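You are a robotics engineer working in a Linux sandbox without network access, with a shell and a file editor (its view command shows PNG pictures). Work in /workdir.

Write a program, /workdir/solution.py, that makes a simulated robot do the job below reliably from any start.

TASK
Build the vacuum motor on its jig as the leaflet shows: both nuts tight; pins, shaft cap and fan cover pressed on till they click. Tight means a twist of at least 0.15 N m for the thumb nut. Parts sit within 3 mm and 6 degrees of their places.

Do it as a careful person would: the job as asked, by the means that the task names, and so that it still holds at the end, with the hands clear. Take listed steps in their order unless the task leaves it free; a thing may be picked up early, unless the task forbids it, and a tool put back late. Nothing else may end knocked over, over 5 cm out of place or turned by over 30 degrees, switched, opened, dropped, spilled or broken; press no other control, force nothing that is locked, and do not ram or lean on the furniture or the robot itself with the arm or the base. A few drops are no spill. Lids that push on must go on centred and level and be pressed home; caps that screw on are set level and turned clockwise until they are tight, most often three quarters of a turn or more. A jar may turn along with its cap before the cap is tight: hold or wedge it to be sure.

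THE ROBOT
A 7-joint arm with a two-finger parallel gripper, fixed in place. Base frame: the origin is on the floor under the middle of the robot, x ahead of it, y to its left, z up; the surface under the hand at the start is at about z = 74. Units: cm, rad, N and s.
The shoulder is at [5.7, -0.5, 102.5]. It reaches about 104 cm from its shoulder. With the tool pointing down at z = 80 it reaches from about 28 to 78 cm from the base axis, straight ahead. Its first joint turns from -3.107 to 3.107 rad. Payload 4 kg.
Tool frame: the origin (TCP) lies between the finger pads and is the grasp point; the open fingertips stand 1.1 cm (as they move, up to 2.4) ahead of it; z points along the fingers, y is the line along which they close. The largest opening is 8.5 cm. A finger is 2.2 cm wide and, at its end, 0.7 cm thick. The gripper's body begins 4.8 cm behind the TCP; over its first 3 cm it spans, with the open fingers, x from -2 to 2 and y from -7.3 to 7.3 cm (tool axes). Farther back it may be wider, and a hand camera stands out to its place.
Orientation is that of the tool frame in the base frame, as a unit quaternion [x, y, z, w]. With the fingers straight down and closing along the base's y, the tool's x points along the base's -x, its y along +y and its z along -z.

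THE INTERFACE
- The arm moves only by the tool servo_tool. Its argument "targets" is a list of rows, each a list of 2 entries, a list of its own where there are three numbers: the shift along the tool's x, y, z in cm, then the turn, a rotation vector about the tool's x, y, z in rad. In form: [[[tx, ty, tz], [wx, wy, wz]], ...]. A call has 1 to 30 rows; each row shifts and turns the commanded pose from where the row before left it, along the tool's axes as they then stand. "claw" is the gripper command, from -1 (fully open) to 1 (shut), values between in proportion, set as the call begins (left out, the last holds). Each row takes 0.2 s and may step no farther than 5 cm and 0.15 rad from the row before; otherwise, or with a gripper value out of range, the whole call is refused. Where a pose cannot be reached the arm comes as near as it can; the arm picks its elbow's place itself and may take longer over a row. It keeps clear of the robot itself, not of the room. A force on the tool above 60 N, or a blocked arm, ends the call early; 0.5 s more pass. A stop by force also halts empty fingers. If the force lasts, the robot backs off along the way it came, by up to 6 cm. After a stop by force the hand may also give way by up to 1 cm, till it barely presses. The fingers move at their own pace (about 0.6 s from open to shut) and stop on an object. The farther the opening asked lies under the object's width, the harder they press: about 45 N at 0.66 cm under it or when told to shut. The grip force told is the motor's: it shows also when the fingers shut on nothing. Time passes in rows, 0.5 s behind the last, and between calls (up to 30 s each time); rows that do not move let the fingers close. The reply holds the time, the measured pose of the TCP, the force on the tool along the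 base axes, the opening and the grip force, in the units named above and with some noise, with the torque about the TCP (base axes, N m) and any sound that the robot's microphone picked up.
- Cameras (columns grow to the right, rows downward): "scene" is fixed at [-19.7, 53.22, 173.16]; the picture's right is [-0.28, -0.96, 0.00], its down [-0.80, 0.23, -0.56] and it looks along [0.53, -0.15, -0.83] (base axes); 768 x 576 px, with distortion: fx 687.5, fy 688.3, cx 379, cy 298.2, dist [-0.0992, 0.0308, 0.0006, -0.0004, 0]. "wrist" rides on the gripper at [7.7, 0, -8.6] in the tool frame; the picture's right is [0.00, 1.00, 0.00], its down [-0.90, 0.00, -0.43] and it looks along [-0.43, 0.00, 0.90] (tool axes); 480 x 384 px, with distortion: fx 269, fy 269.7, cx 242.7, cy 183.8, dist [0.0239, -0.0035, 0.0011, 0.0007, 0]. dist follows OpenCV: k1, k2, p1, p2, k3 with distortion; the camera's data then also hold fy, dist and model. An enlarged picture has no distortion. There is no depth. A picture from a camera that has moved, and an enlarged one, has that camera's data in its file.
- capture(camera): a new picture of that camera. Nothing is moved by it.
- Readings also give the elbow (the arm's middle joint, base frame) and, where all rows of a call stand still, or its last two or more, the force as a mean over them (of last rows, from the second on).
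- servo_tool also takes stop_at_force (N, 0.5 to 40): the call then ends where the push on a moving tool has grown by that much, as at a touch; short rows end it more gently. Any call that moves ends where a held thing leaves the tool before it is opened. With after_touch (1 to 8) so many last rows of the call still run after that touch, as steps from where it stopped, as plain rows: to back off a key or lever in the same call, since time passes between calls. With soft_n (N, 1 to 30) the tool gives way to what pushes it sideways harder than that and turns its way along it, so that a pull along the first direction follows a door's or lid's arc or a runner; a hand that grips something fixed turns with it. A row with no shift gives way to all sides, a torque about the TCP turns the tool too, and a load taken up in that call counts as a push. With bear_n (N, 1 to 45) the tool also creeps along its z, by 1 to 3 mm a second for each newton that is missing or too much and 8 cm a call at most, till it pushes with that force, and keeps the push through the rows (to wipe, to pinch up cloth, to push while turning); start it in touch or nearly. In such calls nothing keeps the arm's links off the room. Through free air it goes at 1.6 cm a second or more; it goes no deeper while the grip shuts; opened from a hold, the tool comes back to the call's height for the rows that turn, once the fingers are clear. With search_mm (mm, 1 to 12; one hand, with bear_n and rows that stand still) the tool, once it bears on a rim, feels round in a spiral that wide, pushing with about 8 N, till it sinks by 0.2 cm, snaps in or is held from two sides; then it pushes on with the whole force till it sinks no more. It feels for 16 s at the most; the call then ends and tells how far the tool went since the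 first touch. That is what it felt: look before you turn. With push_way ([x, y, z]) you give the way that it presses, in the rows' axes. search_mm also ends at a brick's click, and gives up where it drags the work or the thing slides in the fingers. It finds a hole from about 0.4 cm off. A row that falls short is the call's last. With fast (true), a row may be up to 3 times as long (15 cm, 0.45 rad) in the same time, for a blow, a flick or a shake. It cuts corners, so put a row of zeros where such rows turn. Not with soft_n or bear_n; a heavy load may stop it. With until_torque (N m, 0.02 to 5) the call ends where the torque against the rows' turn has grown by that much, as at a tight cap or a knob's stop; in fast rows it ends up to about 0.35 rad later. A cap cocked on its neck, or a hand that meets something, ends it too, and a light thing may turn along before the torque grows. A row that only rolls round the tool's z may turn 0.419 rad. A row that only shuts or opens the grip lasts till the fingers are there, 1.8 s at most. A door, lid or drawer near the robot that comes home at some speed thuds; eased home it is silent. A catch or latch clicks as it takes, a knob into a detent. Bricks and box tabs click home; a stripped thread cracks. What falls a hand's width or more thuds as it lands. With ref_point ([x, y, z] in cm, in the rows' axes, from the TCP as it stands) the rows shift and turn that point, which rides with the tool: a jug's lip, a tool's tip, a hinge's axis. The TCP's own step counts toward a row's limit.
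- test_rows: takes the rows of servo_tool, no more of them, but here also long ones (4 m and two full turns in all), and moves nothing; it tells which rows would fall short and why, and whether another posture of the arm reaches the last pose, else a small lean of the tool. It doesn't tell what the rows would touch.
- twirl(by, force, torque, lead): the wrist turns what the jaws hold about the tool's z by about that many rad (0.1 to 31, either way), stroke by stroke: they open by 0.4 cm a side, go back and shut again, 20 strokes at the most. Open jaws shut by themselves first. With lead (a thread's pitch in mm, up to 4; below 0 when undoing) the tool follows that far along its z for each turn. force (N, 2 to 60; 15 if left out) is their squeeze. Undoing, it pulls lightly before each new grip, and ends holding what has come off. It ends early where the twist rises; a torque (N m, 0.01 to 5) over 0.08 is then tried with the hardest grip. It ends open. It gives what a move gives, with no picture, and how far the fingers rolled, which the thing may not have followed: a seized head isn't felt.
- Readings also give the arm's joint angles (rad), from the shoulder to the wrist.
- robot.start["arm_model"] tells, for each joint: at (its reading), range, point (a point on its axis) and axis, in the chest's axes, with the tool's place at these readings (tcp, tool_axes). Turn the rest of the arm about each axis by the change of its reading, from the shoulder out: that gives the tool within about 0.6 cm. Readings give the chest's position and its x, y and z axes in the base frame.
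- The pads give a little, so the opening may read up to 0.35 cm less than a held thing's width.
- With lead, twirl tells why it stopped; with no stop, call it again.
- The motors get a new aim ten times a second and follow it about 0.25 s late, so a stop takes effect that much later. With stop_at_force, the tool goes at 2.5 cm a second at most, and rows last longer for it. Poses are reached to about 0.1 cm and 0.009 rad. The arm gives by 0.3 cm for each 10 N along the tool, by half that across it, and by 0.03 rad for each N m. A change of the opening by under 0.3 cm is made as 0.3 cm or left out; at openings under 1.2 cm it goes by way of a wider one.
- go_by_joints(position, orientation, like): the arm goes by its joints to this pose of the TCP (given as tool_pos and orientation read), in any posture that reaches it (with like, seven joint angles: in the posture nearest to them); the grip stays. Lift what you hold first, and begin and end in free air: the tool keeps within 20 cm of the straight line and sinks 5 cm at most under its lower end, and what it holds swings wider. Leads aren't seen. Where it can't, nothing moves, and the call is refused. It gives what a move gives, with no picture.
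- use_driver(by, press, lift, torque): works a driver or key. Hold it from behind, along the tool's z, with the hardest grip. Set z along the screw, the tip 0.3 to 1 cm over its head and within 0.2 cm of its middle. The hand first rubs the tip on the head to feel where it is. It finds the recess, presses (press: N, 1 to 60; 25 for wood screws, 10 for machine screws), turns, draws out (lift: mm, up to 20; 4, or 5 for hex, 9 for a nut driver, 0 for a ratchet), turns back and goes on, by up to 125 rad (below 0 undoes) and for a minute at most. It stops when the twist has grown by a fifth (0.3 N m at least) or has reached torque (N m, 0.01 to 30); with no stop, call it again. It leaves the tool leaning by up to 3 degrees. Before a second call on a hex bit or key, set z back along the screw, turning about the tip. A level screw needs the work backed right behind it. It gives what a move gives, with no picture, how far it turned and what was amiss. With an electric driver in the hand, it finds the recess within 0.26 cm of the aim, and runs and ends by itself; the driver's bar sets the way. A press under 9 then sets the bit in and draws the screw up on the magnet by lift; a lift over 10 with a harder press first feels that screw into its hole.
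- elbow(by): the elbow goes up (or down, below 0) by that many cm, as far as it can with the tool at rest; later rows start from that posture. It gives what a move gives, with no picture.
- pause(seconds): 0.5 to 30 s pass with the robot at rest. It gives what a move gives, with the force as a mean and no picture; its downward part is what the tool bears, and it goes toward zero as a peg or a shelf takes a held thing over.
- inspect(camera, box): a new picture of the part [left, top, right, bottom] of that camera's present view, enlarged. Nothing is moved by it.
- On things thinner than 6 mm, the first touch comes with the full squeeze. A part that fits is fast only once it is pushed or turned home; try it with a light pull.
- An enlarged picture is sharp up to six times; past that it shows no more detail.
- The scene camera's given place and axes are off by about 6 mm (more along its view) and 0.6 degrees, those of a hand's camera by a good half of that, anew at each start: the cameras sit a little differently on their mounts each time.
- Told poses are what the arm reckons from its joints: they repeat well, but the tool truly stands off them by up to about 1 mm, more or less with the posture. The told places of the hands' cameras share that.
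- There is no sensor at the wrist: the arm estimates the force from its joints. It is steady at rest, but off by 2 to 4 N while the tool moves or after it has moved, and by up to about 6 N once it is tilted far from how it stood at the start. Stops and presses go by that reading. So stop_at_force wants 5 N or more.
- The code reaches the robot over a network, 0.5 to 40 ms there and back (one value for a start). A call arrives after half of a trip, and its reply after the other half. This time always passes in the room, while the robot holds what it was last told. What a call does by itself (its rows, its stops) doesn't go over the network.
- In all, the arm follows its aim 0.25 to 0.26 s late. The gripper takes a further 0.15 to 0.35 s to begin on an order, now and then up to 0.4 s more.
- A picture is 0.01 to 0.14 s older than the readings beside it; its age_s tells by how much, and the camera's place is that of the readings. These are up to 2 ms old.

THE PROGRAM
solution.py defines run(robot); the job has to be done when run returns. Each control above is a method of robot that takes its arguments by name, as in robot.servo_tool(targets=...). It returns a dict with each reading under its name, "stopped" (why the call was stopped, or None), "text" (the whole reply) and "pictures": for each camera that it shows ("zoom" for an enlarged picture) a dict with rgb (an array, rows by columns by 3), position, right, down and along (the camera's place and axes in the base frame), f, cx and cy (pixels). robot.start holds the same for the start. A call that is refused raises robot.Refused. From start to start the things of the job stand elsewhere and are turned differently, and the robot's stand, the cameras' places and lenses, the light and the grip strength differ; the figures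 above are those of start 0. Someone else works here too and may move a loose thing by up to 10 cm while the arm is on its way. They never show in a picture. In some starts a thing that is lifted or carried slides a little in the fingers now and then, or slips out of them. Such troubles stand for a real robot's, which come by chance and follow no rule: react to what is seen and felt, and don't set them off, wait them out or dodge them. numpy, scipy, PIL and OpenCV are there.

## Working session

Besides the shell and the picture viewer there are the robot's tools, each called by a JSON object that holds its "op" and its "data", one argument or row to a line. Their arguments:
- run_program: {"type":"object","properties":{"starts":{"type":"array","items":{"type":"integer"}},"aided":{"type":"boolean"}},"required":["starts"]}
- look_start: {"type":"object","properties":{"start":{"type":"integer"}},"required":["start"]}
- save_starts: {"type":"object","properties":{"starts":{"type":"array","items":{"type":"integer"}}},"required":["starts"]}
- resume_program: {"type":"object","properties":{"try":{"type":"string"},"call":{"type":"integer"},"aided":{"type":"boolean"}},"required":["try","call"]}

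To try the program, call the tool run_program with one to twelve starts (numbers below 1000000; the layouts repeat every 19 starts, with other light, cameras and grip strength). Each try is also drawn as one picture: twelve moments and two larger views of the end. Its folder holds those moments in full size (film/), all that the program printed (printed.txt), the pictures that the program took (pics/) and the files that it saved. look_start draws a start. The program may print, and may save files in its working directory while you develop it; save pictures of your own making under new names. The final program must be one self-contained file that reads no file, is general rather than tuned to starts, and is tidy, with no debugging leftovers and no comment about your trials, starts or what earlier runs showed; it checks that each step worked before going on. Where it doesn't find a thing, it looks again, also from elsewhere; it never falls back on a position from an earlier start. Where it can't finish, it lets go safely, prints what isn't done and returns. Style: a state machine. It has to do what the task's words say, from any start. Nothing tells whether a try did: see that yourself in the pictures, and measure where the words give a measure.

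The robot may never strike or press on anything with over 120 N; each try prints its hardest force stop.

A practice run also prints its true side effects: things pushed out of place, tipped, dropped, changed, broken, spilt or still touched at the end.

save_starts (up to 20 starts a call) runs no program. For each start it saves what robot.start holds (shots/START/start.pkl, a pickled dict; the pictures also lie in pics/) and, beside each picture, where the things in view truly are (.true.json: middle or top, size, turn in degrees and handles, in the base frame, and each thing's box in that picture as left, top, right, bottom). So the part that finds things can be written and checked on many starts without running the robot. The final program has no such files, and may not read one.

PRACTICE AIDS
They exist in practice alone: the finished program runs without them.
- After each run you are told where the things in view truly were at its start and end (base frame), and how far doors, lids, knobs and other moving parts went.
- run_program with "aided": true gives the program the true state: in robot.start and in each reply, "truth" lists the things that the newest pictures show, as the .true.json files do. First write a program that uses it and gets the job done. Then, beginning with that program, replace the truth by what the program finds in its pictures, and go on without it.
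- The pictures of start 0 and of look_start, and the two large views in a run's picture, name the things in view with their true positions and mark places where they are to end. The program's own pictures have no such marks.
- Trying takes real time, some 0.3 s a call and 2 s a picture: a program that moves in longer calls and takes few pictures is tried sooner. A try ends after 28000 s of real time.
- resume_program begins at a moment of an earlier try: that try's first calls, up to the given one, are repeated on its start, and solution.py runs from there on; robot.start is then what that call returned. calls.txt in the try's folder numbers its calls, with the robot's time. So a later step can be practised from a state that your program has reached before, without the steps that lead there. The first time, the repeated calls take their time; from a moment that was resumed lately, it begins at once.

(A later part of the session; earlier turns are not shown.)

```bash
cd /workdir; cat dev/m5_finder.py
```

```text
from m4_vision import *


# ---------------------------------------------------------------- finding things

class Likeness:
    """What a thing looks like from above in one of its rests: spots of each colour, spots beside it, and edges."""

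    def __init__(self, kind, rest):
        self.kind, self.rest = kind, rest
        self.cell = np.clip(kind.radius / 22, 0.07, 0.3)
        span = np.arange(-kind.radius - 1, kind.radius + 1, self.cell)
        heights = np.arange(carry(rest, kind.skin)[:, 2].max() + 0.005, 0, -0.07)
        grid = np.stack(np.meshgrid(span, span, heights, indexing="ij"), -1)
        own = carry(inverse(rest), grid)
        shapes = kind.paint + kind.solids
        within = np.stack([shape.distance(own) <= 0.03 for shape in shapes], -1)
        covered, first = within.any((2, 3)), within.any(3).argmax(2)
        rows, columns = np.indices(first.shape)
        tops = grid[rows, columns, first]
        names = np.array([shape.colour or "" for shape in shapes])[within[rows, columns, first].argmax(2)]
        self.spots = {}
        for name in sorted(set(names[covered]) - {""}):
            depth = ndimage.distance_transform_edt(covered & (names == name))
            if depth.max() * self.cell >= 0.2:
                self.spots[name] = thinned(tops[depth >= min(0.6 * depth.max(), 0.5 / self.cell)], 20)
        gap, nearest = ndimage.distance_transform_edt(~covered, return_indices=True)
        beside = np.dstack([tops[..., :2], tops[nearest[0], nearest[1], 2] * 0.7])
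        self.beside = thinned(beside[np.abs(gap * self.cell - 0.6) < self.cell], 24)
        eye = np.array([0.01, 0.0, 500.0])
        edges = kind.outline(carry(inverse(rest), eye))
        edges = thinned(edges[in_sight(carry(rest, edges[:, :3]), eye, [Thing(kind, rest)])], 60)
        self.edges = placed(rest, edges)
        self.edges = self.edges[np.abs(self.edges[:, 5]) < 0.7]
        self.pace = np.clip(kind.radius / 9, 0.2, 0.7)
        self.period = kind.period if abs(rest[2, 2]) > 0.99 else 2 * np.pi
        count = int(self.period * min(kind.radius / self.pace / 1.6, 5))
        self.yaws = np.linspace(0, self.period, max(count, 1), endpoint=False)

    def colouring(self, picture, places, beside=True):
        """How well the picture's colours suit the thing at each of the places (poses of the floor under it)."""
        def share(name, spots):
            points = np.einsum("kij,nj->kni", places[:, :3, :3], spots) + places[:, None, :3, 3]
            return picture.read(picture.colours[name], picture.project(points), 0.6).mean(1)

        shares = [share(name, spots) + 0.05 for name, spots in self.spots.items()]
        return np.prod(shares, axis=0) ** (1 / len(shares)) * (ramp(share("mat", self.beside), 0.1, 0.6) if beside else 1)

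    def scan(self, picture, floor, shelf):
        """The likeliest places in one picture, with their scores: on the mat, or on top of the thing shelf."""
        rays = (np.array([(0, 0), (1, 0), (0, 1), (1, 1)]) * picture.size - picture.centre) / picture.f
        rays = np.column_stack([rays, np.ones(4)]) @ picture.eye[:3, :3].T
        seen = picture.eye[:3, 3] + rays * ((floor - picture.eye[2, 3]) / np.minimum(rays[:, 2], -0.4))[:, None]
        seen, beside = (shelf.skin, False) if shelf else (seen, True)
        xs, ys = (np.arange(seen[:, k].min(), seen[:, k].max(), self.pace) for k in (0, 1))
        grid = np.stack(np.meshgrid(xs, ys, [floor]), -1).reshape(-1, 3)
        grid = grid[picture.inside(picture.project(grid + Z * self.edges[:, 2].mean()), 6)]
        grid = grid[shelf.distance(grid) < 0.1] if shelf else grid
        for name, spots in self.spots.items():
            grid = grid[self.has_near(picture, name, grid, spots)]
        if not len(grid):
            return []
        best = []
        for yaw in self.yaws:
            places = np.tile(spin(Z, yaw), (len(grid), 1, 1))
            places[:, :3, 3] = grid
            scores = self.colouring(picture, places, beside)
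            places, scores = places[scores > 0.25], scores[scores > 0.25]
            if len(places):
                points = carry(spin(Z, yaw), self.edges[:, :3]) + places[:, None, :3, 3]
                normals = picture.normals(points[len(points) // 2], carry(spin(Z, yaw), self.edges[:, 3:]))
                blur = 0.5 * self.pace * picture.scale(grid.mean(0))
                pixels = picture.project(points)
                shown = np.maximum(picture.inside(pixels).mean(1), 0.4)
                scores = scores * picture.agreement(pixels, normals, blur).mean(1) / shown ** 0.6
                best += [(scores[k], places[k]) for k in np.argsort(-scores)[:25] if scores[k] > 0.06]
        return best

    def has_near(self, picture, name, grid, spots):
        """Whether that colour shows near enough to each grid point for the thing to be there."""
        size = 2 * int(np.linalg.norm(spots[:, :2], axis=1).min() * picture.scale(grid.mean(0)) + 2) + 1 if len(grid) else 1
        layer = cv2.dilate(picture.colours[name].astype(np.float32), np.ones((min(size, 201),) * 2, np.uint8))
        return picture.read(layer, picture.project(grid + Z * spots[:, 2].mean())) > 0.3


def thinned(rows, count):
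    return rows[np.unique(np.linspace(0, len(rows) - 1, count).astype(int))] if len(rows) else rows


@lru_cache(None)
def likeness_of(kind, index):
    return Likeness(kind, kind.rests[index])


def sightings(kind, pictures, floor, others=(), rests=(0,), shelf=None, most=10):
    """Where the pictures seem to show a thing of that kind, best first, as pairs of a score and a thing."""
    guesses = [(score, place, likeness_of(kind, index)) for index in rests for picture in pictures
               for score, place in likeness_of(kind, index).scan(picture, floor, shelf)]
    tried, found = [], []
    for _, place, likeness in sorted(guesses, key=lambda guess: -guess[0]):
        thing = Thing(kind, place @ likeness.rest)
        if len(tried) == most:
            break
        turns = [abs(wrap(heading(place[:3, 0]) - heading(old[:3, 0]), likeness.period or 0.1))
                 for old, same in tried if same is likeness and apart(place, old) < 0.5 * kind.radius]
        if len(turns) > 1 or (turns and turns[0] < 0.4):
            continue
        if any(overlap(thing, other) for other in others):
            continue
        tried.append((place, likeness))
        shots = best_shots(thing, pictures)
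        yaw = 0.15 * (len(likeness.yaws) > 1)
        thing.pose, borne = fit(thing, shots, (0.4, 0.4, 0.03, 0, 0, yaw), others)
        under = (thing.pose @ inverse(likeness.rest))[None]
        colouring = max(likeness.colouring(shot, under, not shelf)[0] for shot in shots)
        found.append((borne * colouring * exposure(thing, shots, others), thing))
    return sorted(found, key=lambda pair: -pair[0])


def exposure(thing, pictures, others):
    """1 for a thing in plain sight, down to 0 for one that the others hide so far that a few edges of theirs would pass
    for it."""
    points = thinned(thing.skin, 40)
    return ramp(np.mean([in_sight(points, picture.eye[:3, 3], others).mean() for picture in pictures]), 0.35, 0.7)


def overlap(one, other):
    """Whether two things would stand in each other, so that one of them can't be there."""
    if np.linalg.norm(one.middle - other.middle) > one.kind.radius + other.kind.radius:
        return False
    small, large = sorted((one, other), key=lambda thing: thing.kind.radius)
    return np.mean(large.distance(small.skin) < 0.05) > 0.3 or np.linalg.norm(one.middle - other.middle) < 1.0


def best_shots(thing, pictures):
    """The one or two pictures that show the most of the thing, and from most nearly above."""
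    def merit(picture):
        way = picture.eye[:3, 3] - thing.middle
        return picture.inside(picture.project(thing.skin)).mean() + 0.3 * unit(way)[2]

    ranked = sorted(pictures, key=merit, reverse=True)
    return [picture for picture in ranked[:2] if merit(picture) > merit(ranked[0]) - 0.15]


# ---------------------------------------------------------------- finding a thing that has tumbled

TUMBLE_PACE = 0.24
VIVID = (BEARING, PIN, NUT, SPACER, CAP, SEAL)


def attitudes(kind):
    """All the ways in which a thing of that kind may be turned, a small angle apart."""
    tilts = np.arccos(np.linspace(1, -1, int(4 * np.pi / TUMBLE_PACE ** 2)))
    rolls = np.linspace(0, kind.period, 1 + int(kind.period / TUMBLE_PACE), endpoint=False)
    return [spin(Z, 2.4 * k) @ spin(Y, tilt) @ spin(Z, roll)
            for k, tilt in enumerate(tilts[tilts <= kind.most_tilt]) for roll in rolls]


@lru_cache(1000)
def edges_from(kind, way):
    """Some of the edges that a thing shows from that direction in its own axes, measured from its middle."""
    eye = kind.middle + 30 * unit(way)
    edges = kind.outline(eye)
    edges = edges[np.abs(edges[:, 3:] @ unit(way)) < 0.9]
    return placed(pose(-kind.middle), thinned(edges[in_sight(edges[:, :3], eye, [Thing(kind, UPRIGHT)])], 48))


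def tint_of(kind, picture):
    """How much each pixel is of one of the kind's own colours."""
    names = {shape.colour for shape in kind.solids + kind.paint} - {None, "dark", "hole"}
    names = names & {"red", "blue", "warm"} or names
    return np.max([picture.colours[name] for name in names], axis=0).astype(np.float32)


def coloured_fit(thing, pictures, spread, others):
    """As fit; but where a vivid thing's colour doesn't show beside its edges, they are those of something else."""
    place, borne = fit(thing, pictures, spread, others)
    shares = [[0.0]]
    for picture in pictures if thing.kind in VIVID else ():
        layer = cv2.dilate(tint_of(thing.kind, picture), np.ones((1 + int(0.5 * picture.scale(thing.middle)),) * 2))
        points = carry(place, shown_edges(Thing(thing.kind, place), picture, others)[:, :3])
        shares.append(picture.read(layer, picture.project(points)) > 0.4)
    return place, borne if thing.kind not in VIVID or np.concatenate(shares).mean() > 0.55 else 0.0


def spots_for(kind, pictures, point, reach, pace, others, floor):
    """The places round the point where the middle of a thing might be: its colour shows, and something bears it."""
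    span = np.arange(-reach, reach + pace, pace)
    spots = point + np.stack(np.meshgrid(span, span, span[point[2] + span > floor + 0.3]), -1).reshape(-1, 3)
    shown = 0
    for picture in pictures:
        layer = cv2.dilate(tint_of(kind, picture), np.ones((1 + int(1.8 * kind.radius * picture.scale(point)),) * 2))
        shown = shown + (picture.read(layer, picture.project(spots)) > 0.4)
    spots = spots[shown >= min(len(pictures), 2)]
    room = np.min([spots[:, 2] - floor] + [other.distance(spots) for other in others
                                           if other.distance(point) < 1.8 * reach + kind.radius], axis=0)
    return spots[(room < 0.8 * kind.radius + pace) & (room > (0.25 if kind.radius < 3 else -1.0))]


def hunt(kind, pictures, point, reach, others, floor):
    """Looks round the point for a thing that may lie anyhow and on anything, in pictures from several sides.
    Gives its likeliest pose and the share of its edges that the pictures bear out."""
    pace, guesses = np.clip(kind.radius / 8, 0.2, 0.7), []
    spots = thinned(spots_for(kind, pictures, point, reach, pace, others, floor), 25000)
    views = [(picture, picture.inside(picture.project(spots))) for picture in pictures]
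    counts = np.maximum(sum(inside for _, inside in views), min(len(pictures), 2))
    for axes in attitudes(kind) if len(spots) else ():
        scores = np.zeros(len(spots))
        above = spots[:, 2] + carry(axes, kind.skin - kind.middle)[:, 2].min() > floor - 1.5 * pace
        for picture, inside in views:
            way = tuple(np.round(5 * unit((picture.eye[:3, 3] - point) @ axes[:3, :3])))
            edges, chosen = placed(axes, edges_from(kind, way)), inside & above
            if len(edges) and chosen.any():
                scores[chosen] += picture.agreement(picture.project(spots[chosen, None] + edges[:, :3]),
                                                    picture.normals(point + edges[:, :3], edges[:, 3:]),
                                                    0.5 * pace * picture.scale(point)).sum(1) / max(len(edges), 30)
        best = np.argmax(scores / counts)
        guesses.append((scores[best] / counts[best], pose(spots[best]) @ axes @ pose(-kind.middle)))
    found = [(UPRIGHT, 0.0)]
    for _, place in sorted(guesses, key=lambda guess: -guess[0])[:24]:
        for spread in ([pace] * 3 + [0.15] * 3, [0.1] * 3 + [0.04] * 3):
            place, borne = coloured_fit(Thing(kind, place), pictures, spread, others)
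        skin = carry(place, kind.skin)
        if skin[:, 2].min() > floor - 0.3 and all(np.mean(other.distance(skin) < -0.3) < 0.3 for other in others):
            found.append((place, borne * exposure(Thing(kind, place), pictures, others)))
    return max(found, key=lambda pair: pair[1])


def at_rest(thing, floor):
    """The nearest pose in which the thing lies on the floor in one of its rests."""
    kind, up = thing.kind, thing.pose[2, :3]
    ups = [(rest @ spin(Z, roll))[2, :3] for rest in kind.rests for roll in np.arange(0, 2 * np.pi, kind.period or 0.02)]
    axes = thing.pose[:3, :3] @ between(max(ups, key=up.dot), up)
    return shift(*thing.middle[:2], floor) @ kind.settled(pose(axes=axes))
```

```bash
cd /workdir; cat dev/m8_bench.py
```

```text
from m7_arm import *


# ---------------------------------------------------------------- what is known of the bench

LARGE = (BRACKET, IMPELLER, COVER, FRAME, STATOR, ROTOR, SEAL)
SMALL = (HOLDER, HOLDER, BEARING, BEARING, NUT, NUT, SPACER, COLLAR, CAP, PIN, PIN)
FAINT, LIKELY, SEEN, MADE_OUT = 0.15, 0.22, 0.35, 0.45
HALVES = ((15, 10, 265, 210), (215, 10, 465, 210))
FINGERS_BOX = (60, 180, 420, 384)
RINGS = ([(40, 42, 0.0), (60, 42, 0.0), (84, 46, 0.4)], [(93, 48, 0.5), (70, 42, 0.1), (49, 42, 0.0)])
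FARTHEST_LEFT = 1.3
EASY_POSTURE = (0.25, 0.0, 1.6, 0.0, 1.25)
MAP_CORNER, MAP_SIZE, MAP_CELL = np.array([-60.0, -120.0]), (380, 480), 0.5
TABLE_TOP = 74.0
CELLS = np.dstack([np.moveaxis(np.indices(MAP_SIZE), 0, -1) * MAP_CELL + MAP_CORNER, np.full(MAP_SIZE, TABLE_TOP)])


class Bench:
    """Keeps track of the fixtures, the loose parts and the parts that are built in."""

    def __init__(self, arm):
        self.arm, self.floor = arm, TABLE_TOP
        self.jig = self.stand = self.leaflet = None
        self.loose, self.built, self.missing = [], [], list(LARGE + SMALL)
        self.ghosts, self.shunned, self.merits, self.tumbled = [], [], {}, set()
        self.table = np.zeros(MAP_SIZE, bool)

    def things(self, but=None):
        return [thing for thing in [self.jig, self.stand, self.leaflet] + self.built + self.loose
                if thing not in (None, but)]

    # ------------------------------------------------------------ getting about

    def route(self, goal, lifts):
        """Poses and joint angles that take the hand, and what it holds, from over its place to over the goal."""
        arm, things = self.arm, self.things(but=self.arm.held)

        def free(tool, margin):
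            load = arm.held and Thing(arm.held.kind, tool @ inverse(arm.pose) @ arm.held.pose)
            if load and (gap_between(load, things, margin) < margin or load.skin[:, 2].min() < self.floor + margin):
                return False
            return clearance(tool, arm.opening, things, self.floor + margin, margin) >= margin

        for margin in (2.0, 0.6):
            for lift in lifts:
                height = max(min(arm.aim[2, 3], self.floor + 20), goal[2, 3]) + lift
                up, over = (raised(tool, max(height - tool[2, 3], 0)) for tool in (arm.aim, goal))
                first = arm.joints + joints_for(up, arm.joints) - joints_for(arm.aim, arm.joints)
                across, angles = joint_path(up, first, over, joints_for(over, joints_for(goal)))
                ends = straight_path(up, arm.aim, 2.0)[:-1] + straight_path(over, goal, 2.0)[:-1]
                if all(free(tool, margin) for tool in across[1:]) and all(free(tool, 0.01) for tool in ends):
                    return across, angles
        return None, None

    def travel(self, goal, detours=2):
        """Goes up, across and down to the goal: by rows where the arm is at ease, else by its joints. Where there is
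        no such way, it goes by an easy posture near the robot, first on its own side, then on the goal's."""
        arm = self.arm
        for attempt, lifts in enumerate(((-50, -6, 0, 3, 6, 10, 14, 19, 25), (3, 6, 10, 14, 19, 25), (12, 18, 25))):
            across, angles = self.route(goal, lifts)
            if across is None and detours:
                bearing, *_, roll = arm.joints if detours > 1 else joints_for(goal)
                self.travel(tool_at([bearing, *EASY_POSTURE, np.clip(roll, -2.0, 2.0)]), 0)
                return self.travel(goal, detours - 1)
            if across is None:
                raise Trouble("the arm finds no way there")
            if not attempt and angles[:, 5].min() > 0.5 and abs(angles[0, 2]) < 0.45:
                stopped = arm.run(rows_through([arm.aim] + across + [goal]))
            else:
                stopped = apart(arm.aim, across[0]) > 0.1 and arm.move(across[0], within=2.0)
                legs = 1 + int(np.abs(angles[-1] - angles[0])[:6].max() / 0.9)
                marks = np.linspace(0, len(across) - 1, legs + 1).round().astype(int)
                for first, last in zip(marks, marks[1:]):
                    stopped = stopped or arm.swing(across[first + 1:last + 1], angles[last])
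                stopped = stopped or (apart(arm.aim, goal) > 0.1 and arm.move(goal))
            if not stopped and apart(arm.pose, goal) < 0.6:
                return
        raise Trouble("the arm does not get there")

    def can_look_from(self, tool):
        joints, things = joints_for(tool), self.things(but=self.arm.held)
        return slack(joints) > 0 and joints[5] > 0.2 and clearance(tool, self.arm.opening, things, self.floor + 2, 2) >= 2

    def view(self, point, distance, swing=0.0, slant=0.0):
        """Takes the camera to where it looks at the point, as nearly in the way asked as arm and room allow."""
        bearing = heading(point - SHOULDER)
        ways = [(abs(more) + abs(aside) * 0.6 + back / 25, more, aside, back) for back in (0, 6, 14)
                for more in (0, 0.15, 0.3, 0.45, 0.6, 0.8, -0.2) for aside in (0, -0.4, 0.4, -0.9, 0.9, -1.5, 1.5)]
        for _, more, aside, back in sorted(ways):
            tool = self.arm.view_pose(point, distance + back, bearing + np.clip(swing + aside, -2.2, 2.2), slant + more)
            if self.can_look_from(tool):
                return self.travel(tool)
        raise Trouble("the camera can't get there")

    def outlooks(self, thing):
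        """The close views that can be had of the thing: a cost, the way from it to the camera and the tool's pose."""
        arm, bearing, found = self.arm, heading(thing.middle - SHOULDER), []
        points, distance = carry(thing.pose, thinned(thing.kind.edges, 40)[:, :3]), 19 + 1.1 * thing.kind.radius
        for swing in (0.0, -0.7, 0.7, -1.4, 1.4, -2.1, 2.1):
            for slant in (-0.3, 0.0, 0.25, 0.5, 0.75, 1.0):
                for back in (0, 7, 15):
                    tool = arm.view_pose(thing.middle, distance + back, bearing + swing, slant)
                    if self.can_look_from(tool):
                        eye = (tool @ arm.mount)[:3, 3]
                        cost = 0.12 * abs(swing) + back / 20 + 0.5 * max(0.6 - joints_for(tool)[5], 0)
                        found.append((cost, in_sight(points, eye, self.things(but=thing) + [thing]).mean(), eye, tool))
                        break
        if not found:
            raise Trouble(f"the camera can't get to the {thing.kind.name}")
        most = max(shown for _, shown, _, _ in found) + 0.01
        return [(cost + 2 * (1 - shown / most), unit(eye - thing.middle), tool) for cost, shown, eye, tool in found]

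    # ------------------------------------------------------------ looking over the whole bench

    def sweep(self, offset=0.0):
        """Pictures of the table from arcs round the robot."""
        stops, pictures = [], []
        for k, bearing in enumerate(np.arange(FARTHEST_LEFT - offset, -1.6, -0.46)):
            for radius, distance, slant in RINGS[k % 2]:
                point = SHOULDER * [1, 1, 0] + radius * level(bearing) + self.floor * Z
                if np.linalg.norm(CELLS[self.table] - point, axis=1).min(initial=np.inf) < 5:
                    stops.append((point, distance, 0.0, slant))
        for stop in stops:
            try:
                self.view(*stop)
            except Trouble:
                continue
            pictures += [self.arm.picture(box=box) for box in HALVES]
        return [picture for picture in pictures if np.mean(picture.colours["mat"] > 0.5) > 0.1]

    def map_table(self, pictures):
        """Finds the table's outline from where the mat shows."""
        mat = np.any([picture.read(picture.colours["mat"], picture.project(CELLS)) > 0.6 for picture in pictures], axis=0)
        labels, count = ndimage.label(ndimage.binary_opening(mat, iterations=3))
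        largest = labels == 1 + np.argmax(np.bincount(labels.ravel(), minlength=count + 2)[1:])
        outline = cv2.convexHull(np.argwhere(largest)[:, ::-1].astype(np.int32))
        self.table = cv2.fillConvexPoly(np.zeros(MAP_SIZE, np.uint8), outline, 1) > 0

    def find_leaflet(self, picture):
        """Finds the leaflet, which the arm has to keep clear of, by its outline and by the mat before its foot."""
        feet, best = CELLS[::3, ::3].reshape(-1, 1, 3), (0.0, None)
        face, outline = thinned(LEAFLET.skin, 30), rectangle((-21.1, 21.1), (0, 30), 0)[::2]
        for yaw in np.arange(0, 2 * np.pi, 0.08):
            place, before = spin(Z, yaw) @ LEAFLET_TILT, carry(spin(Z, yaw), line((-20, -3, 0), (20, -3, 0), 8)[:, :3])
            near = feet[picture.read(picture.colours["mat"], picture.project(feet + before)).mean(1) > 0.4]
            near = near[picture.read(picture.colours["mat"], picture.project(near + carry(place, face)), 1).mean(1) < 0.3]
            if len(near):
                points = near + carry(place, outline[:, :3])
                normals = picture.normals(points, carry(place, outline[:, 3:]))
                scores = picture.agreement(picture.project(points), normals, 2.5).mean(1)
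                best = max(best, (scores.max(), pose(near[scores.argmax(), 0]) @ place), key=lambda pair: pair[0])
        if best[0] > LIKELY:
            self.leaflet = Thing(LEAFLET, best[1])
            self.leaflet.pose, _ = fit(self.leaflet, [picture], (1.0, 1.0, 0.1, 0, 0, 0.04))

    def find_fixtures(self, pictures):
        for name, kind in (("jig", JIG), ("stand", STAND)):
            found = sightings(kind, pictures, self.floor, self.things())
            if getattr(self, name) is None and found and found[0][0] > LIKELY:
                setattr(self, name, found[0][1])
        return self.jig is not None and self.stand is not None

    def find_missing(self, pictures, fallen=False, least=LIKELY):
        """Looks in the pictures for the parts whose places aren't known; with fallen, however they may lie.

        Small parts look much alike, so they vie for each place, first also with those not yet seen from close by."""
        small = list(dict.fromkeys(SMALL))
        for group, contest in [([kind], False) for kind in LARGE] + [(small, True), (small, False)]:
            found, settled = [], [thing for thing in self.things() if not (contest and thing in self.merits)]
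            for kind in (kind for kind in group if kind in self.missing):
                rests = range(len(kind.rests)) if fallen else (0,)
                found += sightings(kind, pictures, self.floor, settled, rests)
                if fallen or kind.radius < 2:
                    for shelf, height in self.shelves():
                        found += sightings(kind, pictures, height, settled, rests, shelf)
            found = [(score * thing.kind.radius ** 0.3, thing) for score, thing in found if score > least]
            for merit, thing in sorted(found, key=lambda pair: -pair[0]):
                self.enter(thing, merit)

    def enter(self, thing, merit):
        """Takes a sighting for a missing part, unless its place is better explained otherwise."""
        taken = self.things() + [ghost for ghost in self.ghosts if ghost.kind is thing.kind]
        rivals = [other for other in taken if overlap(thing, other)]
        if thing.kind in self.missing and all(other.kind is not thing.kind and self.merits.get(other, np.inf) < merit - 0.1
                                              for other in rivals):
            for other in rivals:
                self.lose(other)
            self.missing.remove(thing.kind)
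            self.loose.append(thing)
            if thing.kind in SMALL:
                self.merits[thing] = merit

    def lose(self, thing):
        """Takes note that the part isn't where it was thought to be."""
        self.loose.remove(thing)
        self.missing.append(thing.kind)

    def review(self, pictures, least=LIKELY):
        """Brings what is known of the loose parts in line with new pictures."""
        for thing in list(self.loose):
            shots = [shot for shot in best_shots(thing, pictures) if shot.inside(shot.project(thing.skin)).all()
                     and in_sight(thing.skin, shot.eye[:3, 3], self.things(but=thing) + [shot.hand]).mean() > 0.7]
            if shots and fit(thing, shots, (0.2, 0.2, 0.03, 0, 0, 0.05), self.things())[1] < LIKELY:
                self.lose(thing)
        known = set(self.loose)
        self.find_missing(pictures, True, least)
        self.tumbled |= set(self.loose) - known

    def comb(self, kind, point, offset):
        """Looks for a missing part in ever more thorough ways, and pauses after each: on flat places round the point,
        if there is one; there again, however faintly it shows; leaning on things there; all over the table."""
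        if point is not None:
            point, pictures = np.append(point[:2], self.floor), []
            for swing, slant in ((0.0, 0.0), (1.5, 0.2), (-1.5, 0.2)):
                self.view(point, 38, swing, slant)
                pictures += [self.arm.picture(box=box) for box in HALVES]
                yield self.review(pictures[-2:])
            yield self.review(pictures, FAINT)
            place, borne = hunt(kind, pictures, point + Z * 6, 9.0, self.things(), self.floor)
            if borne > SEEN:
                thing = Thing(kind, place)
                self.tumbled.add(thing)
                yield self.enter(thing, 1.0)
        yield self.review(self.sweep(offset))

    def shelves(self):
        """The flat things on which a small part may lie, each with the height of its top."""
        tops = {JIG: PLATE_TOP, STAND: 3.15, FRAME: 0.6, BRACKET: 2.08, IMPELLER: 1.0}
        return [(thing, thing.pose[2, 3] + tops[thing.kind]) for thing in self.things() if thing.kind in tops]

    def calibrate(self, earlier):
        """Looks at the fingers, and at the jig from several sides, which tells both where the jig is and how the
        camera sits on the hand; puts the earlier pictures right."""
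        arm, jig, pictures, fingers = self.arm, self.jig, [], []
        arm.open_to(WIDEST)
        for swing, slant in ((1.7, 0.0), (1.0, 0.5), (0.0, 0.35), (0.0, -0.3), (-1.0, 0.5), (-1.7, 0.0)):
            self.view(jig.middle, 29, swing, slant)
            pictures.append(arm.picture_of(jig, 1.2))
            if slant <= 0:
                fingers.append(arm.picture(box=FINGERS_BOX))
        arm.settle_mount(fingers)
        for picture in pictures:
            picture.eye = picture.eye @ arm.mount_error
        pivot = carry(inverse(arm.mount @ arm.mount_error), BETWEEN_PADS)
        jig.pose, lean = fit_mount(jig, pictures, self.things(), pivot)
        arm.mount_error, self.floor = arm.mount_error @ lean, jig.pose[2, 3]
        for picture in earlier:
            picture.eye = picture.eye @ arm.mount_error
        self.stand.pose[2, 3] = self.floor
        self.stand.pose, _ = fit(self.stand, best_shots(self.stand, earlier), (0.5, 0.5, 0, 0, 0, 0.1), self.things())
```

```bash
cd /workdir; cat dev/mb_job.py
```

```text
from ma_build import *


# ---------------------------------------------------------------- the leaflet's steps

class Step:
    """One part to build in. place is its pose on the end frame; entry, caught, release and way are those of its Target.

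    finish: what makes it fast: "press", "click" (pressed till it clicks) or "screw".
    """

    def __init__(self, name, kind, place, entry, caught, release=0.0, way=Z, finish=None):
        self.name, self.kind, self.place, self.way, self.finish = name, kind, place, way, finish
        self.entry, self.caught, self.release = entry, caught, release


HALF_TURN = spin(Z, np.pi)
STEPS = [
    Step("end frame", FRAME, shift(), 1.2, 0.7),
    Step("lower bearing", BEARING, shift(z=0.9), 0.7, 1.0, 0.68, finish="press"),
    Step("stator", STATOR, shift(z=4.35), 6.6, 5.5),
    Step("rotor", ROTOR, shift(z=0.5), 8.5, 1.6),
    Step("first brush holder", HOLDER, shift(*PIN_HOLE, 2.36), 4.2, 1.5, way=X),
    Step("second brush holder", HOLDER, HALF_TURN @ shift(*PIN_HOLE, 2.36), 4.2, 1.5, way=X),
    Step("first lock pin", PIN, shift(*PIN_HOLE, 2.66), 1.5, 1.0, 0.55, finish="click"),
    Step("second lock pin", PIN, shift(*-PIN_HOLE, 2.66), 1.5, 1.0, 0.55, finish="click"),
    Step("fan bracket", BRACKET, shift(z=8.2), 4.6, 1.5),
    Step("upper bearing", BEARING, shift(z=10.5), 3.9, 3.5, 0.72, finish="press"),
    Step("first thumb nut", NUT, shift(*ROD, 10.29), 1.4, 0.9, 0.2, finish="screw"),
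    Step("second thumb nut", NUT, shift(*-ROD, 10.29), 1.4, 0.9, 0.2, finish="screw"),
    Step("spacer", SPACER, shift(z=11.3), 3.1, 2.65),
    Step("impeller", IMPELLER, shift(z=12.3), 2.1, 1.5),
    Step("collar", COLLAR, shift(z=12.5), 1.9, 1.6, 1.55),
    Step("shaft cap", CAP, shift(z=13.42), 1.0, 0.65, 0.45, finish="click"),
    Step("fan cover", COVER, shift(z=9.93), 4.6, 0.85, 0.35, finish="click"),
    Step("inlet seal", SEAL, shift(z=14.38), 1.1, 1.1, 0.75, finish="press"),
]
MOST_SETBACKS, MOST_MOVES, MOST_PRESSES, MOST_SEARCHES = 7, 14, 4, 30


class BadHold(Trouble):
    """The part can't be put in as it sits in the fingers."""


class Job:
    """The state machine. Each state is a method that does its part and returns the next state; where something
    goes wrong, it raises Trouble, which leads to the state recover."""

    def __init__(self, robot):
        self.robot, self.arm = robot, Arm(robot)
        self.bench = Bench(self.arm)
        self.worker = Worker(self.arm, self.bench)
        self.todo = list(STEPS)
        self.in_the_way = []
        self.part = self.move = self.lost = self.trouble = None
        self.setbacks = self.moves = self.searches = self.presses = self.set_downs = self.clicks = 0
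        self.surveyed = self.fast = False

    def run(self, state):
        while state:
            try:
                state = state()
            except (Trouble, self.robot.Refused, ArithmeticError, LookupError, ValueError, cv2.error) as trouble:
                print(f"{self.todo[0].name}: {trouble}")
                self.trouble, self.setbacks = trouble, self.setbacks + 1
                state = self.recover if self.setbacks < MOST_SETBACKS + 3 else None
        print("Not done: " + ", ".join(step.name for step in self.todo) if self.todo else "The motor is built.")

    # ------------------------------------------------------------ what the states go by

    @property
    def base(self):
        """The things on which the present move puts its part."""
        if self.move.target.step:
            return self.bench.built or [self.bench.jig]
        return [self.bench.stand]

    def place_of(self, step):
        frame = self.bench.built[0].pose if self.bench.built else self.bench.jig.pose @ shift(z=PLATE_TOP)
        return frame @ step.place

    def target_for(self, part):
        """Where the part goes next: into the work, or first to where it stands the right way up."""
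        kind, up = part.kind, part.pose[2, 2]
        if up > 0.8:
            step = next(step for step in self.todo if step.kind is kind)
            goals = [(self.place_of(step) @ own_turn, 0.0) for own_turn in turns_of(kind.period)]
            return Target(goals, GRIPS[kind][:1], step.way, step.entry, step.release, step.caught, step)
        if up > -0.5 and kind in (ROTOR, PIN):
            return self.socket(kind)
        return self.righting(part)

    def righting(self, part):
        """The target of turning the part upright, or as far toward that as one move can."""
        bench, up = self.bench, part.pose[2, 2]
        tipping = np.cross(Z, part.pose[:3, 2] if up > -0.95 else SHOULDER - part.middle)
        own_turn = spin(Z, np.pi / 2 - heading(tipping @ part.pose[:3, :3]))
        rest = (UPRIGHT if up > -0.2 else LEANING if up > -0.75 else LYING) @ own_turn
        for gap in (0.0,) if part.kind is CAP and up > -0.2 else (0.0, 0.5, 1.0):
            target = on_the_mat(bench, part, rest, gap)
            move = Planner(bench, part, []).best(target)
            if move and move.cost < 3.6:
                break
        return target

    def socket(self, kind):
        """The target of standing the rotor or a pin in the stand, so that it can be taken from above."""
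        seats, entry, release = ([(*SOCKET, 0.42)], 2.8, 0.0) if kind is ROTOR else ([(*at, 1.65) for at in PIN_RESTS], 1.5, 0.8)
        seats = [self.bench.stand.pose @ shift(*seat) for seat in seats]
        others = [other for other in self.bench.loose if other is not self.part]
        goals = [(seat @ own_turn, 0.0) for seat in seats for own_turn in turns_of(0.0)
                 if gap_between(Thing(kind, seat), others, 0.2) >= 0.2]
        return Target(goals, GRIPS[kind][1:2], Z, entry, release, 1.0)

    def hinders(self, part):
        """Whether the part lies where the work will be, or would be hard to take once the work has grown."""
        bench, fixtures = self.bench, [thing for thing in self.bench.things() if thing not in self.bench.loose]
        work = [Thing(step.kind, self.place_of(step)) for step in STEPS]
        before = work[:max(k for k, step in enumerate(STEPS) if step.kind is part.kind)]
        return bool(before) and (gap_between(part, work, 1.5) < 1.5 or Planner(bench, part, fixtures + before).hardship()
                                 >= Planner(bench, part, fixtures).hardship() + 0.6)

    def next_move(self, planner, target):
        """The part's move to the target, or to a free place if it is in the way or goes on more easily from there."""
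        move = None if self.part in self.in_the_way else planner.best(target)
        if move is None or move.cost > (1.8 if target.step else 3.0 if target.entry else 4.0):
            halt, onward = planner.halt(target)
            if self.part in self.in_the_way or onward + 1.2 < (move.cost if move else np.inf):
                return halt
        return move

    def blocker(self, target):
        """The loose part that most likely keeps the present one from getting to the target."""
        bench, part = self.bench, self.part
        spots = np.array([part.middle] + [goal[:3, 3] for goal, _ in target.goals[:1]])
        near = sorted((other for other in bench.loose if other not in self.in_the_way + [part]),
                      key=lambda other: other.distance(spots).min())[:4]
        stuck = Planner(bench, part, bench.things(but=part)).stuck()
        for gone in [[other] for other in near] + [near[:2], near] if near else ():
            planner = Planner(bench, part, [thing for thing in bench.things(but=part) if thing not in gone])
            if not planner.stuck() and (stuck or planner.best(target) or np.isfinite(planner.halt(target, spots=1)[1])):
                return gone[0]
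        if part in self.in_the_way:
            self.in_the_way.remove(part)
        elif self.setbacks > 1:
            bench.ghosts.append(part)
            self.lose(part)
        raise Trouble(f"there is no way to move the {part.kind.name}")

    def lose(self, part):
        """Gives up the part's place. It is looked for round there, unless that was a mere guess after an earlier loss."""
        if self.lost is None or part not in self.bench.tumbled:
            self.lost = part
        self.bench.lose(part)
        return self.search

    # ------------------------------------------------------------ the states

    def survey(self):
        """Finds the fixtures and the parts, and measures the camera against the jig."""
        bench, pictures = self.bench, []
        for offset in (0.0, 0.23):
            overview = self.arm.overview()
            if bench.leaflet is None:
                bench.find_leaflet(overview)
            bench.map_table(pictures + [overview])
            pictures += bench.sweep(offset)
            if not bench.find_fixtures(pictures):
                continue
            if self.arm.mounts is not None:
                bench.calibrate(pictures)
            bench.find_missing(pictures)
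            if bench.leaflet and not bench.missing:
                break
        if not bench.find_fixtures(pictures):
            raise Trouble("the jig and its stand don't show")
        bench.map_table(pictures)
        self.in_the_way, self.surveyed = [part for part in bench.loose if self.hinders(part)], True
        return self.choose

    def choose(self):
        """Settles which part is handled next."""
        bench, self.move = self.bench, None
        if not self.todo:
            return None
        self.in_the_way = [part for part in self.in_the_way if part in bench.loose]
        place = self.place_of(self.todo[0])
        parts = self.in_the_way[-1:] or [part for part in bench.loose if part.kind is self.todo[0].kind]
        if not parts:
            return self.search
        self.part = self.part if self.part in parts else min(parts, key=lambda part: apart(part.pose, place))
        return self.locate

    def locate(self):
        self.bench.merits.pop(self.part, None)
        if not self.worker.locate(self.part):
            self.bench.ghosts.append(self.part)
            return self.lose(self.part)
        self.lost = None
        return self.plan

    def search(self):
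        """Looks for a part that has gone: round where it was last, from several sides, then all over the bench."""
        bench, known, self.searches = self.bench, list(self.bench.loose), self.searches + 1
        if self.searches > MOST_SEARCHES:
            return self.give_up
        kind = self.lost.kind if self.lost else self.todo[0].kind
        count = bench.missing.count(kind)
        for _ in bench.comb(kind, self.lost and self.lost.middle, 0.16 * (self.setbacks % 3)):
            if bench.missing.count(kind) < count:
                self.in_the_way += [part for part in bench.loose if part not in known and not bench.built and self.hinders(part)]
                return self.choose
        bench.ghosts.clear()
        self.lost = self.lost if kind is self.todo[0].kind else None
        raise Trouble(f"the {kind.name} doesn't show anywhere")

    def plan(self):
        """Plans the part's next move: straight on, by way of a handier place, or after a neighbour has made room."""
        part, self.moves = self.part, self.moves + 1
        if self.moves > MOST_MOVES + 3 * len(self.bench.loose) * (not self.bench.built):
            return self.give_up
        target = self.target_for(part)
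        move = self.next_move(Planner(self.bench, part, self.bench.things(but=part)), target)
        if move is None:
            self.in_the_way.append(self.blocker(target))
            return self.choose
        self.move, self.presses, self.set_downs, self.fast, self.clicks = move, 0, 0, False, self.arm.clicks
        return self.grasp

    def grasp(self):
        move = self.move
        self.worker.take(self.part, move.grasp)
        height, aside, _ = offsets(self.part.pose, move.goal, move.target.way)
        if move.target.step and aside < 0.3 and -0.5 < height < move.target.entry - 0.3:
            return self.insert
        self.worker.lift()
        return self.carry

    def carry(self):
        """Takes the part over its goal, and looks there at both."""
        arm, bench, worker = self.arm, self.bench, self.worker
        for _ in range(3):
            move = self.move
            bench.travel(worker.hover(move.target, move.goal))
            borne, slid = worker.look_in_hand(self.part)
            if borne < LIKELY:
                raise BadHold(f"the {self.part.kind.name} doesn't show as it was taken")
            if not slid:
                break
            held = Grasp(move.grasp.grip, inverse(self.part.pose) @ arm.pose, 0.0)
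            other = Planner(bench, self.part, bench.things(but=self.part)).best(move.target, held)
            if other is None:
                raise BadHold(f"the {self.part.kind.name} has slid too far in the fingers")
            move.grasp, move.goal = held, other.goal
        near = worker.tool_for(move.target, move.goal, move.target.entry + 2.0)
        if apart(arm.pose, near) > 1.0:
            bench.travel(near)
        if move.target.entry:
            move.sighted, _ = worker.sight(self.base, [arm.picture(Assembly(self.base).skin)])
        return self.insert

    def insert(self):
        move = self.move
        if not self.worker.insert(move.target, move.sighted @ move.goal):
            raise Trouble(f"the {self.part.kind.name} doesn't go in" if move.target.entry else "the place isn't free")
        return self.release

    def release(self):
        step = self.move.target.step
        if step and step.finish == "screw":
            self.fast = self.worker.screw(self.move.sighted @ self.move.goal)
            self.arm.rise(5.0)
        else:
            self.worker.let_go(self.move.grasp)
        if self.move.target.entry:
            return self.check
        self.part.pose, gap = shift(z=-self.move.target.gap) @ self.move.goal, self.move.target.gap
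        if gap or min(abs(rest[2, 2] - self.part.pose[2, 2]) for rest in (UPRIGHT, self.part.kind.rests[0])) > 0.02:
            self.bench.tumbled.add(self.part)
        if self.part in self.in_the_way:
            self.in_the_way.remove(self.part)
        return self.choose

    def check(self):
        """Looks at how the part sits, and goes on, presses it, or takes it up again."""
        part, move, step = self.part, self.move, self.move.target.step
        motion, place = self.worker.examine(part, move.goal, move.target, self.base)
        if place is None:
            self.setbacks += 1
            return self.lose(part)
        part.pose = inverse(motion) @ place
        if not step:
            part.pose = place
            return self.plan
        height, aside, tilt = offsets(part.pose @ pose(part.kind.middle), move.goal @ pose(part.kind.middle), step.way)
        self.follow(motion)
        pressed = step.finish in ("press", "click") and self.presses < MOST_PRESSES and (not self.fast or height > 0.2)
        if aside > 0.3 + 0.05 * height * pressed or tilt > (0.16 if pressed else 0.09):
            raise Trouble(f"the {part.kind.name} sits askew")
        if pressed:
            return self.press
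        if height > (0.28 if self.fast or not step.finish else 0.15) or (step.finish == "screw" and not self.fast):
            raise Trouble(f"the {part.kind.name} isn't home")
        return self.accept

    def follow(self, motion):
        """Takes over how far the work has shifted and turned within its play on the jig."""
        if self.bench.built:
            motion = shift(*motion[:2, 3]) @ spin(Z, heading(motion[:3, 0]))
            for thing in self.bench.built + [self.part]:
                thing.pose = motion @ thing.pose
            self.move.goal = motion @ self.move.goal

    def press(self):
        clicks, self.presses = self.todo[0].finish == "click", self.presses + 1
        self.fast = self.worker.press(self.part, self.move.goal, clicks, self.presses > 1)
        self.fast = self.fast or (clicks and self.arm.clicks > self.clicks)
        return self.check

    def accept(self):
        bench, part, step = self.bench, self.part, self.todo.pop(0)
        off = inverse(self.move.goal) @ part.pose
        part.pose = self.move.goal @ (UPRIGHT if bench.built else shift(*off[:2, 3]) @ spin(Z, heading(off[:3, 0])))
        bench.loose.remove(part)
        bench.built.append(part)
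        bench.shunned.clear()
        self.setbacks = self.moves = self.searches = 0
        print(f"{step.name}: done")
        return self.choose

    def recover(self):
        """Gets the hand clear after a setback, and settles where to go on from."""
        arm, move, part = self.arm, self.move, self.part
        if move and not isinstance(self.trouble, Dropped):
            self.bench.shunned.append(arm.pose)
        if arm.held:
            height, aside, _ = offsets(part.pose, move.goal, move.target.way)
            if aside < 1.5 and height < move.target.entry + 1.0:
                arm.move(pose(move.goal[:3, :3] @ move.target.way * (move.target.entry + 1.5 - height)) @ arm.aim, 1.0, 1.0)
            again = move.target.entry and self.setbacks % 3 and self.setbacks < MOST_SETBACKS
            return self.carry if again and not isinstance(self.trouble, BadHold) else self.put_down
        if isinstance(self.trouble, Dropped):
            self.worker.shed(move.grasp)
        arm.rise(4.0)
        if self.setbacks >= MOST_SETBACKS or isinstance(self.trouble, Ruined):
            return self.give_up
        if not self.surveyed:
            return self.survey
        return self.retrace if isinstance(self.trouble, Dropped) else self.choose

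    def retrace(self):
        """Looks for a part that has slipped out: at its goal or where it came from if it was over either."""
        part, move = self.part, self.move
        self.bench.ghosts.clear()
        if move.target.entry and offsets(part.pose, move.goal, move.target.way)[1] < 2.5:
            return self.check
        if np.linalg.norm((part.pose - move.origin)[:2, 3]) > 2.5:
            return self.lose(part)
        part.pose = move.origin
        self.bench.tumbled.add(part)
        return self.locate

    def put_down(self):
        """Sets the held part down where it can be taken afresh; where no such place can be reached, straight down."""
        bench, part = self.bench, self.part
        held = Grasp(self.move.grasp.grip, inverse(part.pose) @ self.arm.pose, 0.0)
        targets = ([self.socket(part.kind)] if part.kind in (ROTOR, PIN) else []) + [
            on_the_mat(bench, part, rest @ own_turn) for rest in (UPRIGHT, LYING)
            if part.kind.rests_as(rest)
            for own_turn in (turns_of(0.0, np.pi / 6) if abs(rest[2, 2]) < 0.5 else [UPRIGHT])]
        moves = [move for target in targets if (move := Planner(bench, part, bench.things(but=part)).best(target, held))]
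        self.set_downs += 1
        if moves and self.set_downs < 3:
            move = self.move = min(moves, key=lambda move: move.cost)
            bench.travel(self.worker.tool_for(move.target, move.goal, move.target.entry + 3.0))
            self.worker.insert(move.target, move.goal)
            place = move.goal
        else:
            self.arm.feel(-Z * (self.arm.pose[2, 3] - bench.floor), 8)
            place = part.pose
        self.worker.let_go(held)
        part.pose = place
        bench.tumbled.add(part)
        return self.give_up if self.setbacks >= MOST_SETBACKS else self.choose

    def give_up(self):
        self.arm.rise(6.0)
        return None


def run(robot):
    job = Job(robot)
    job.run(job.survey)
```

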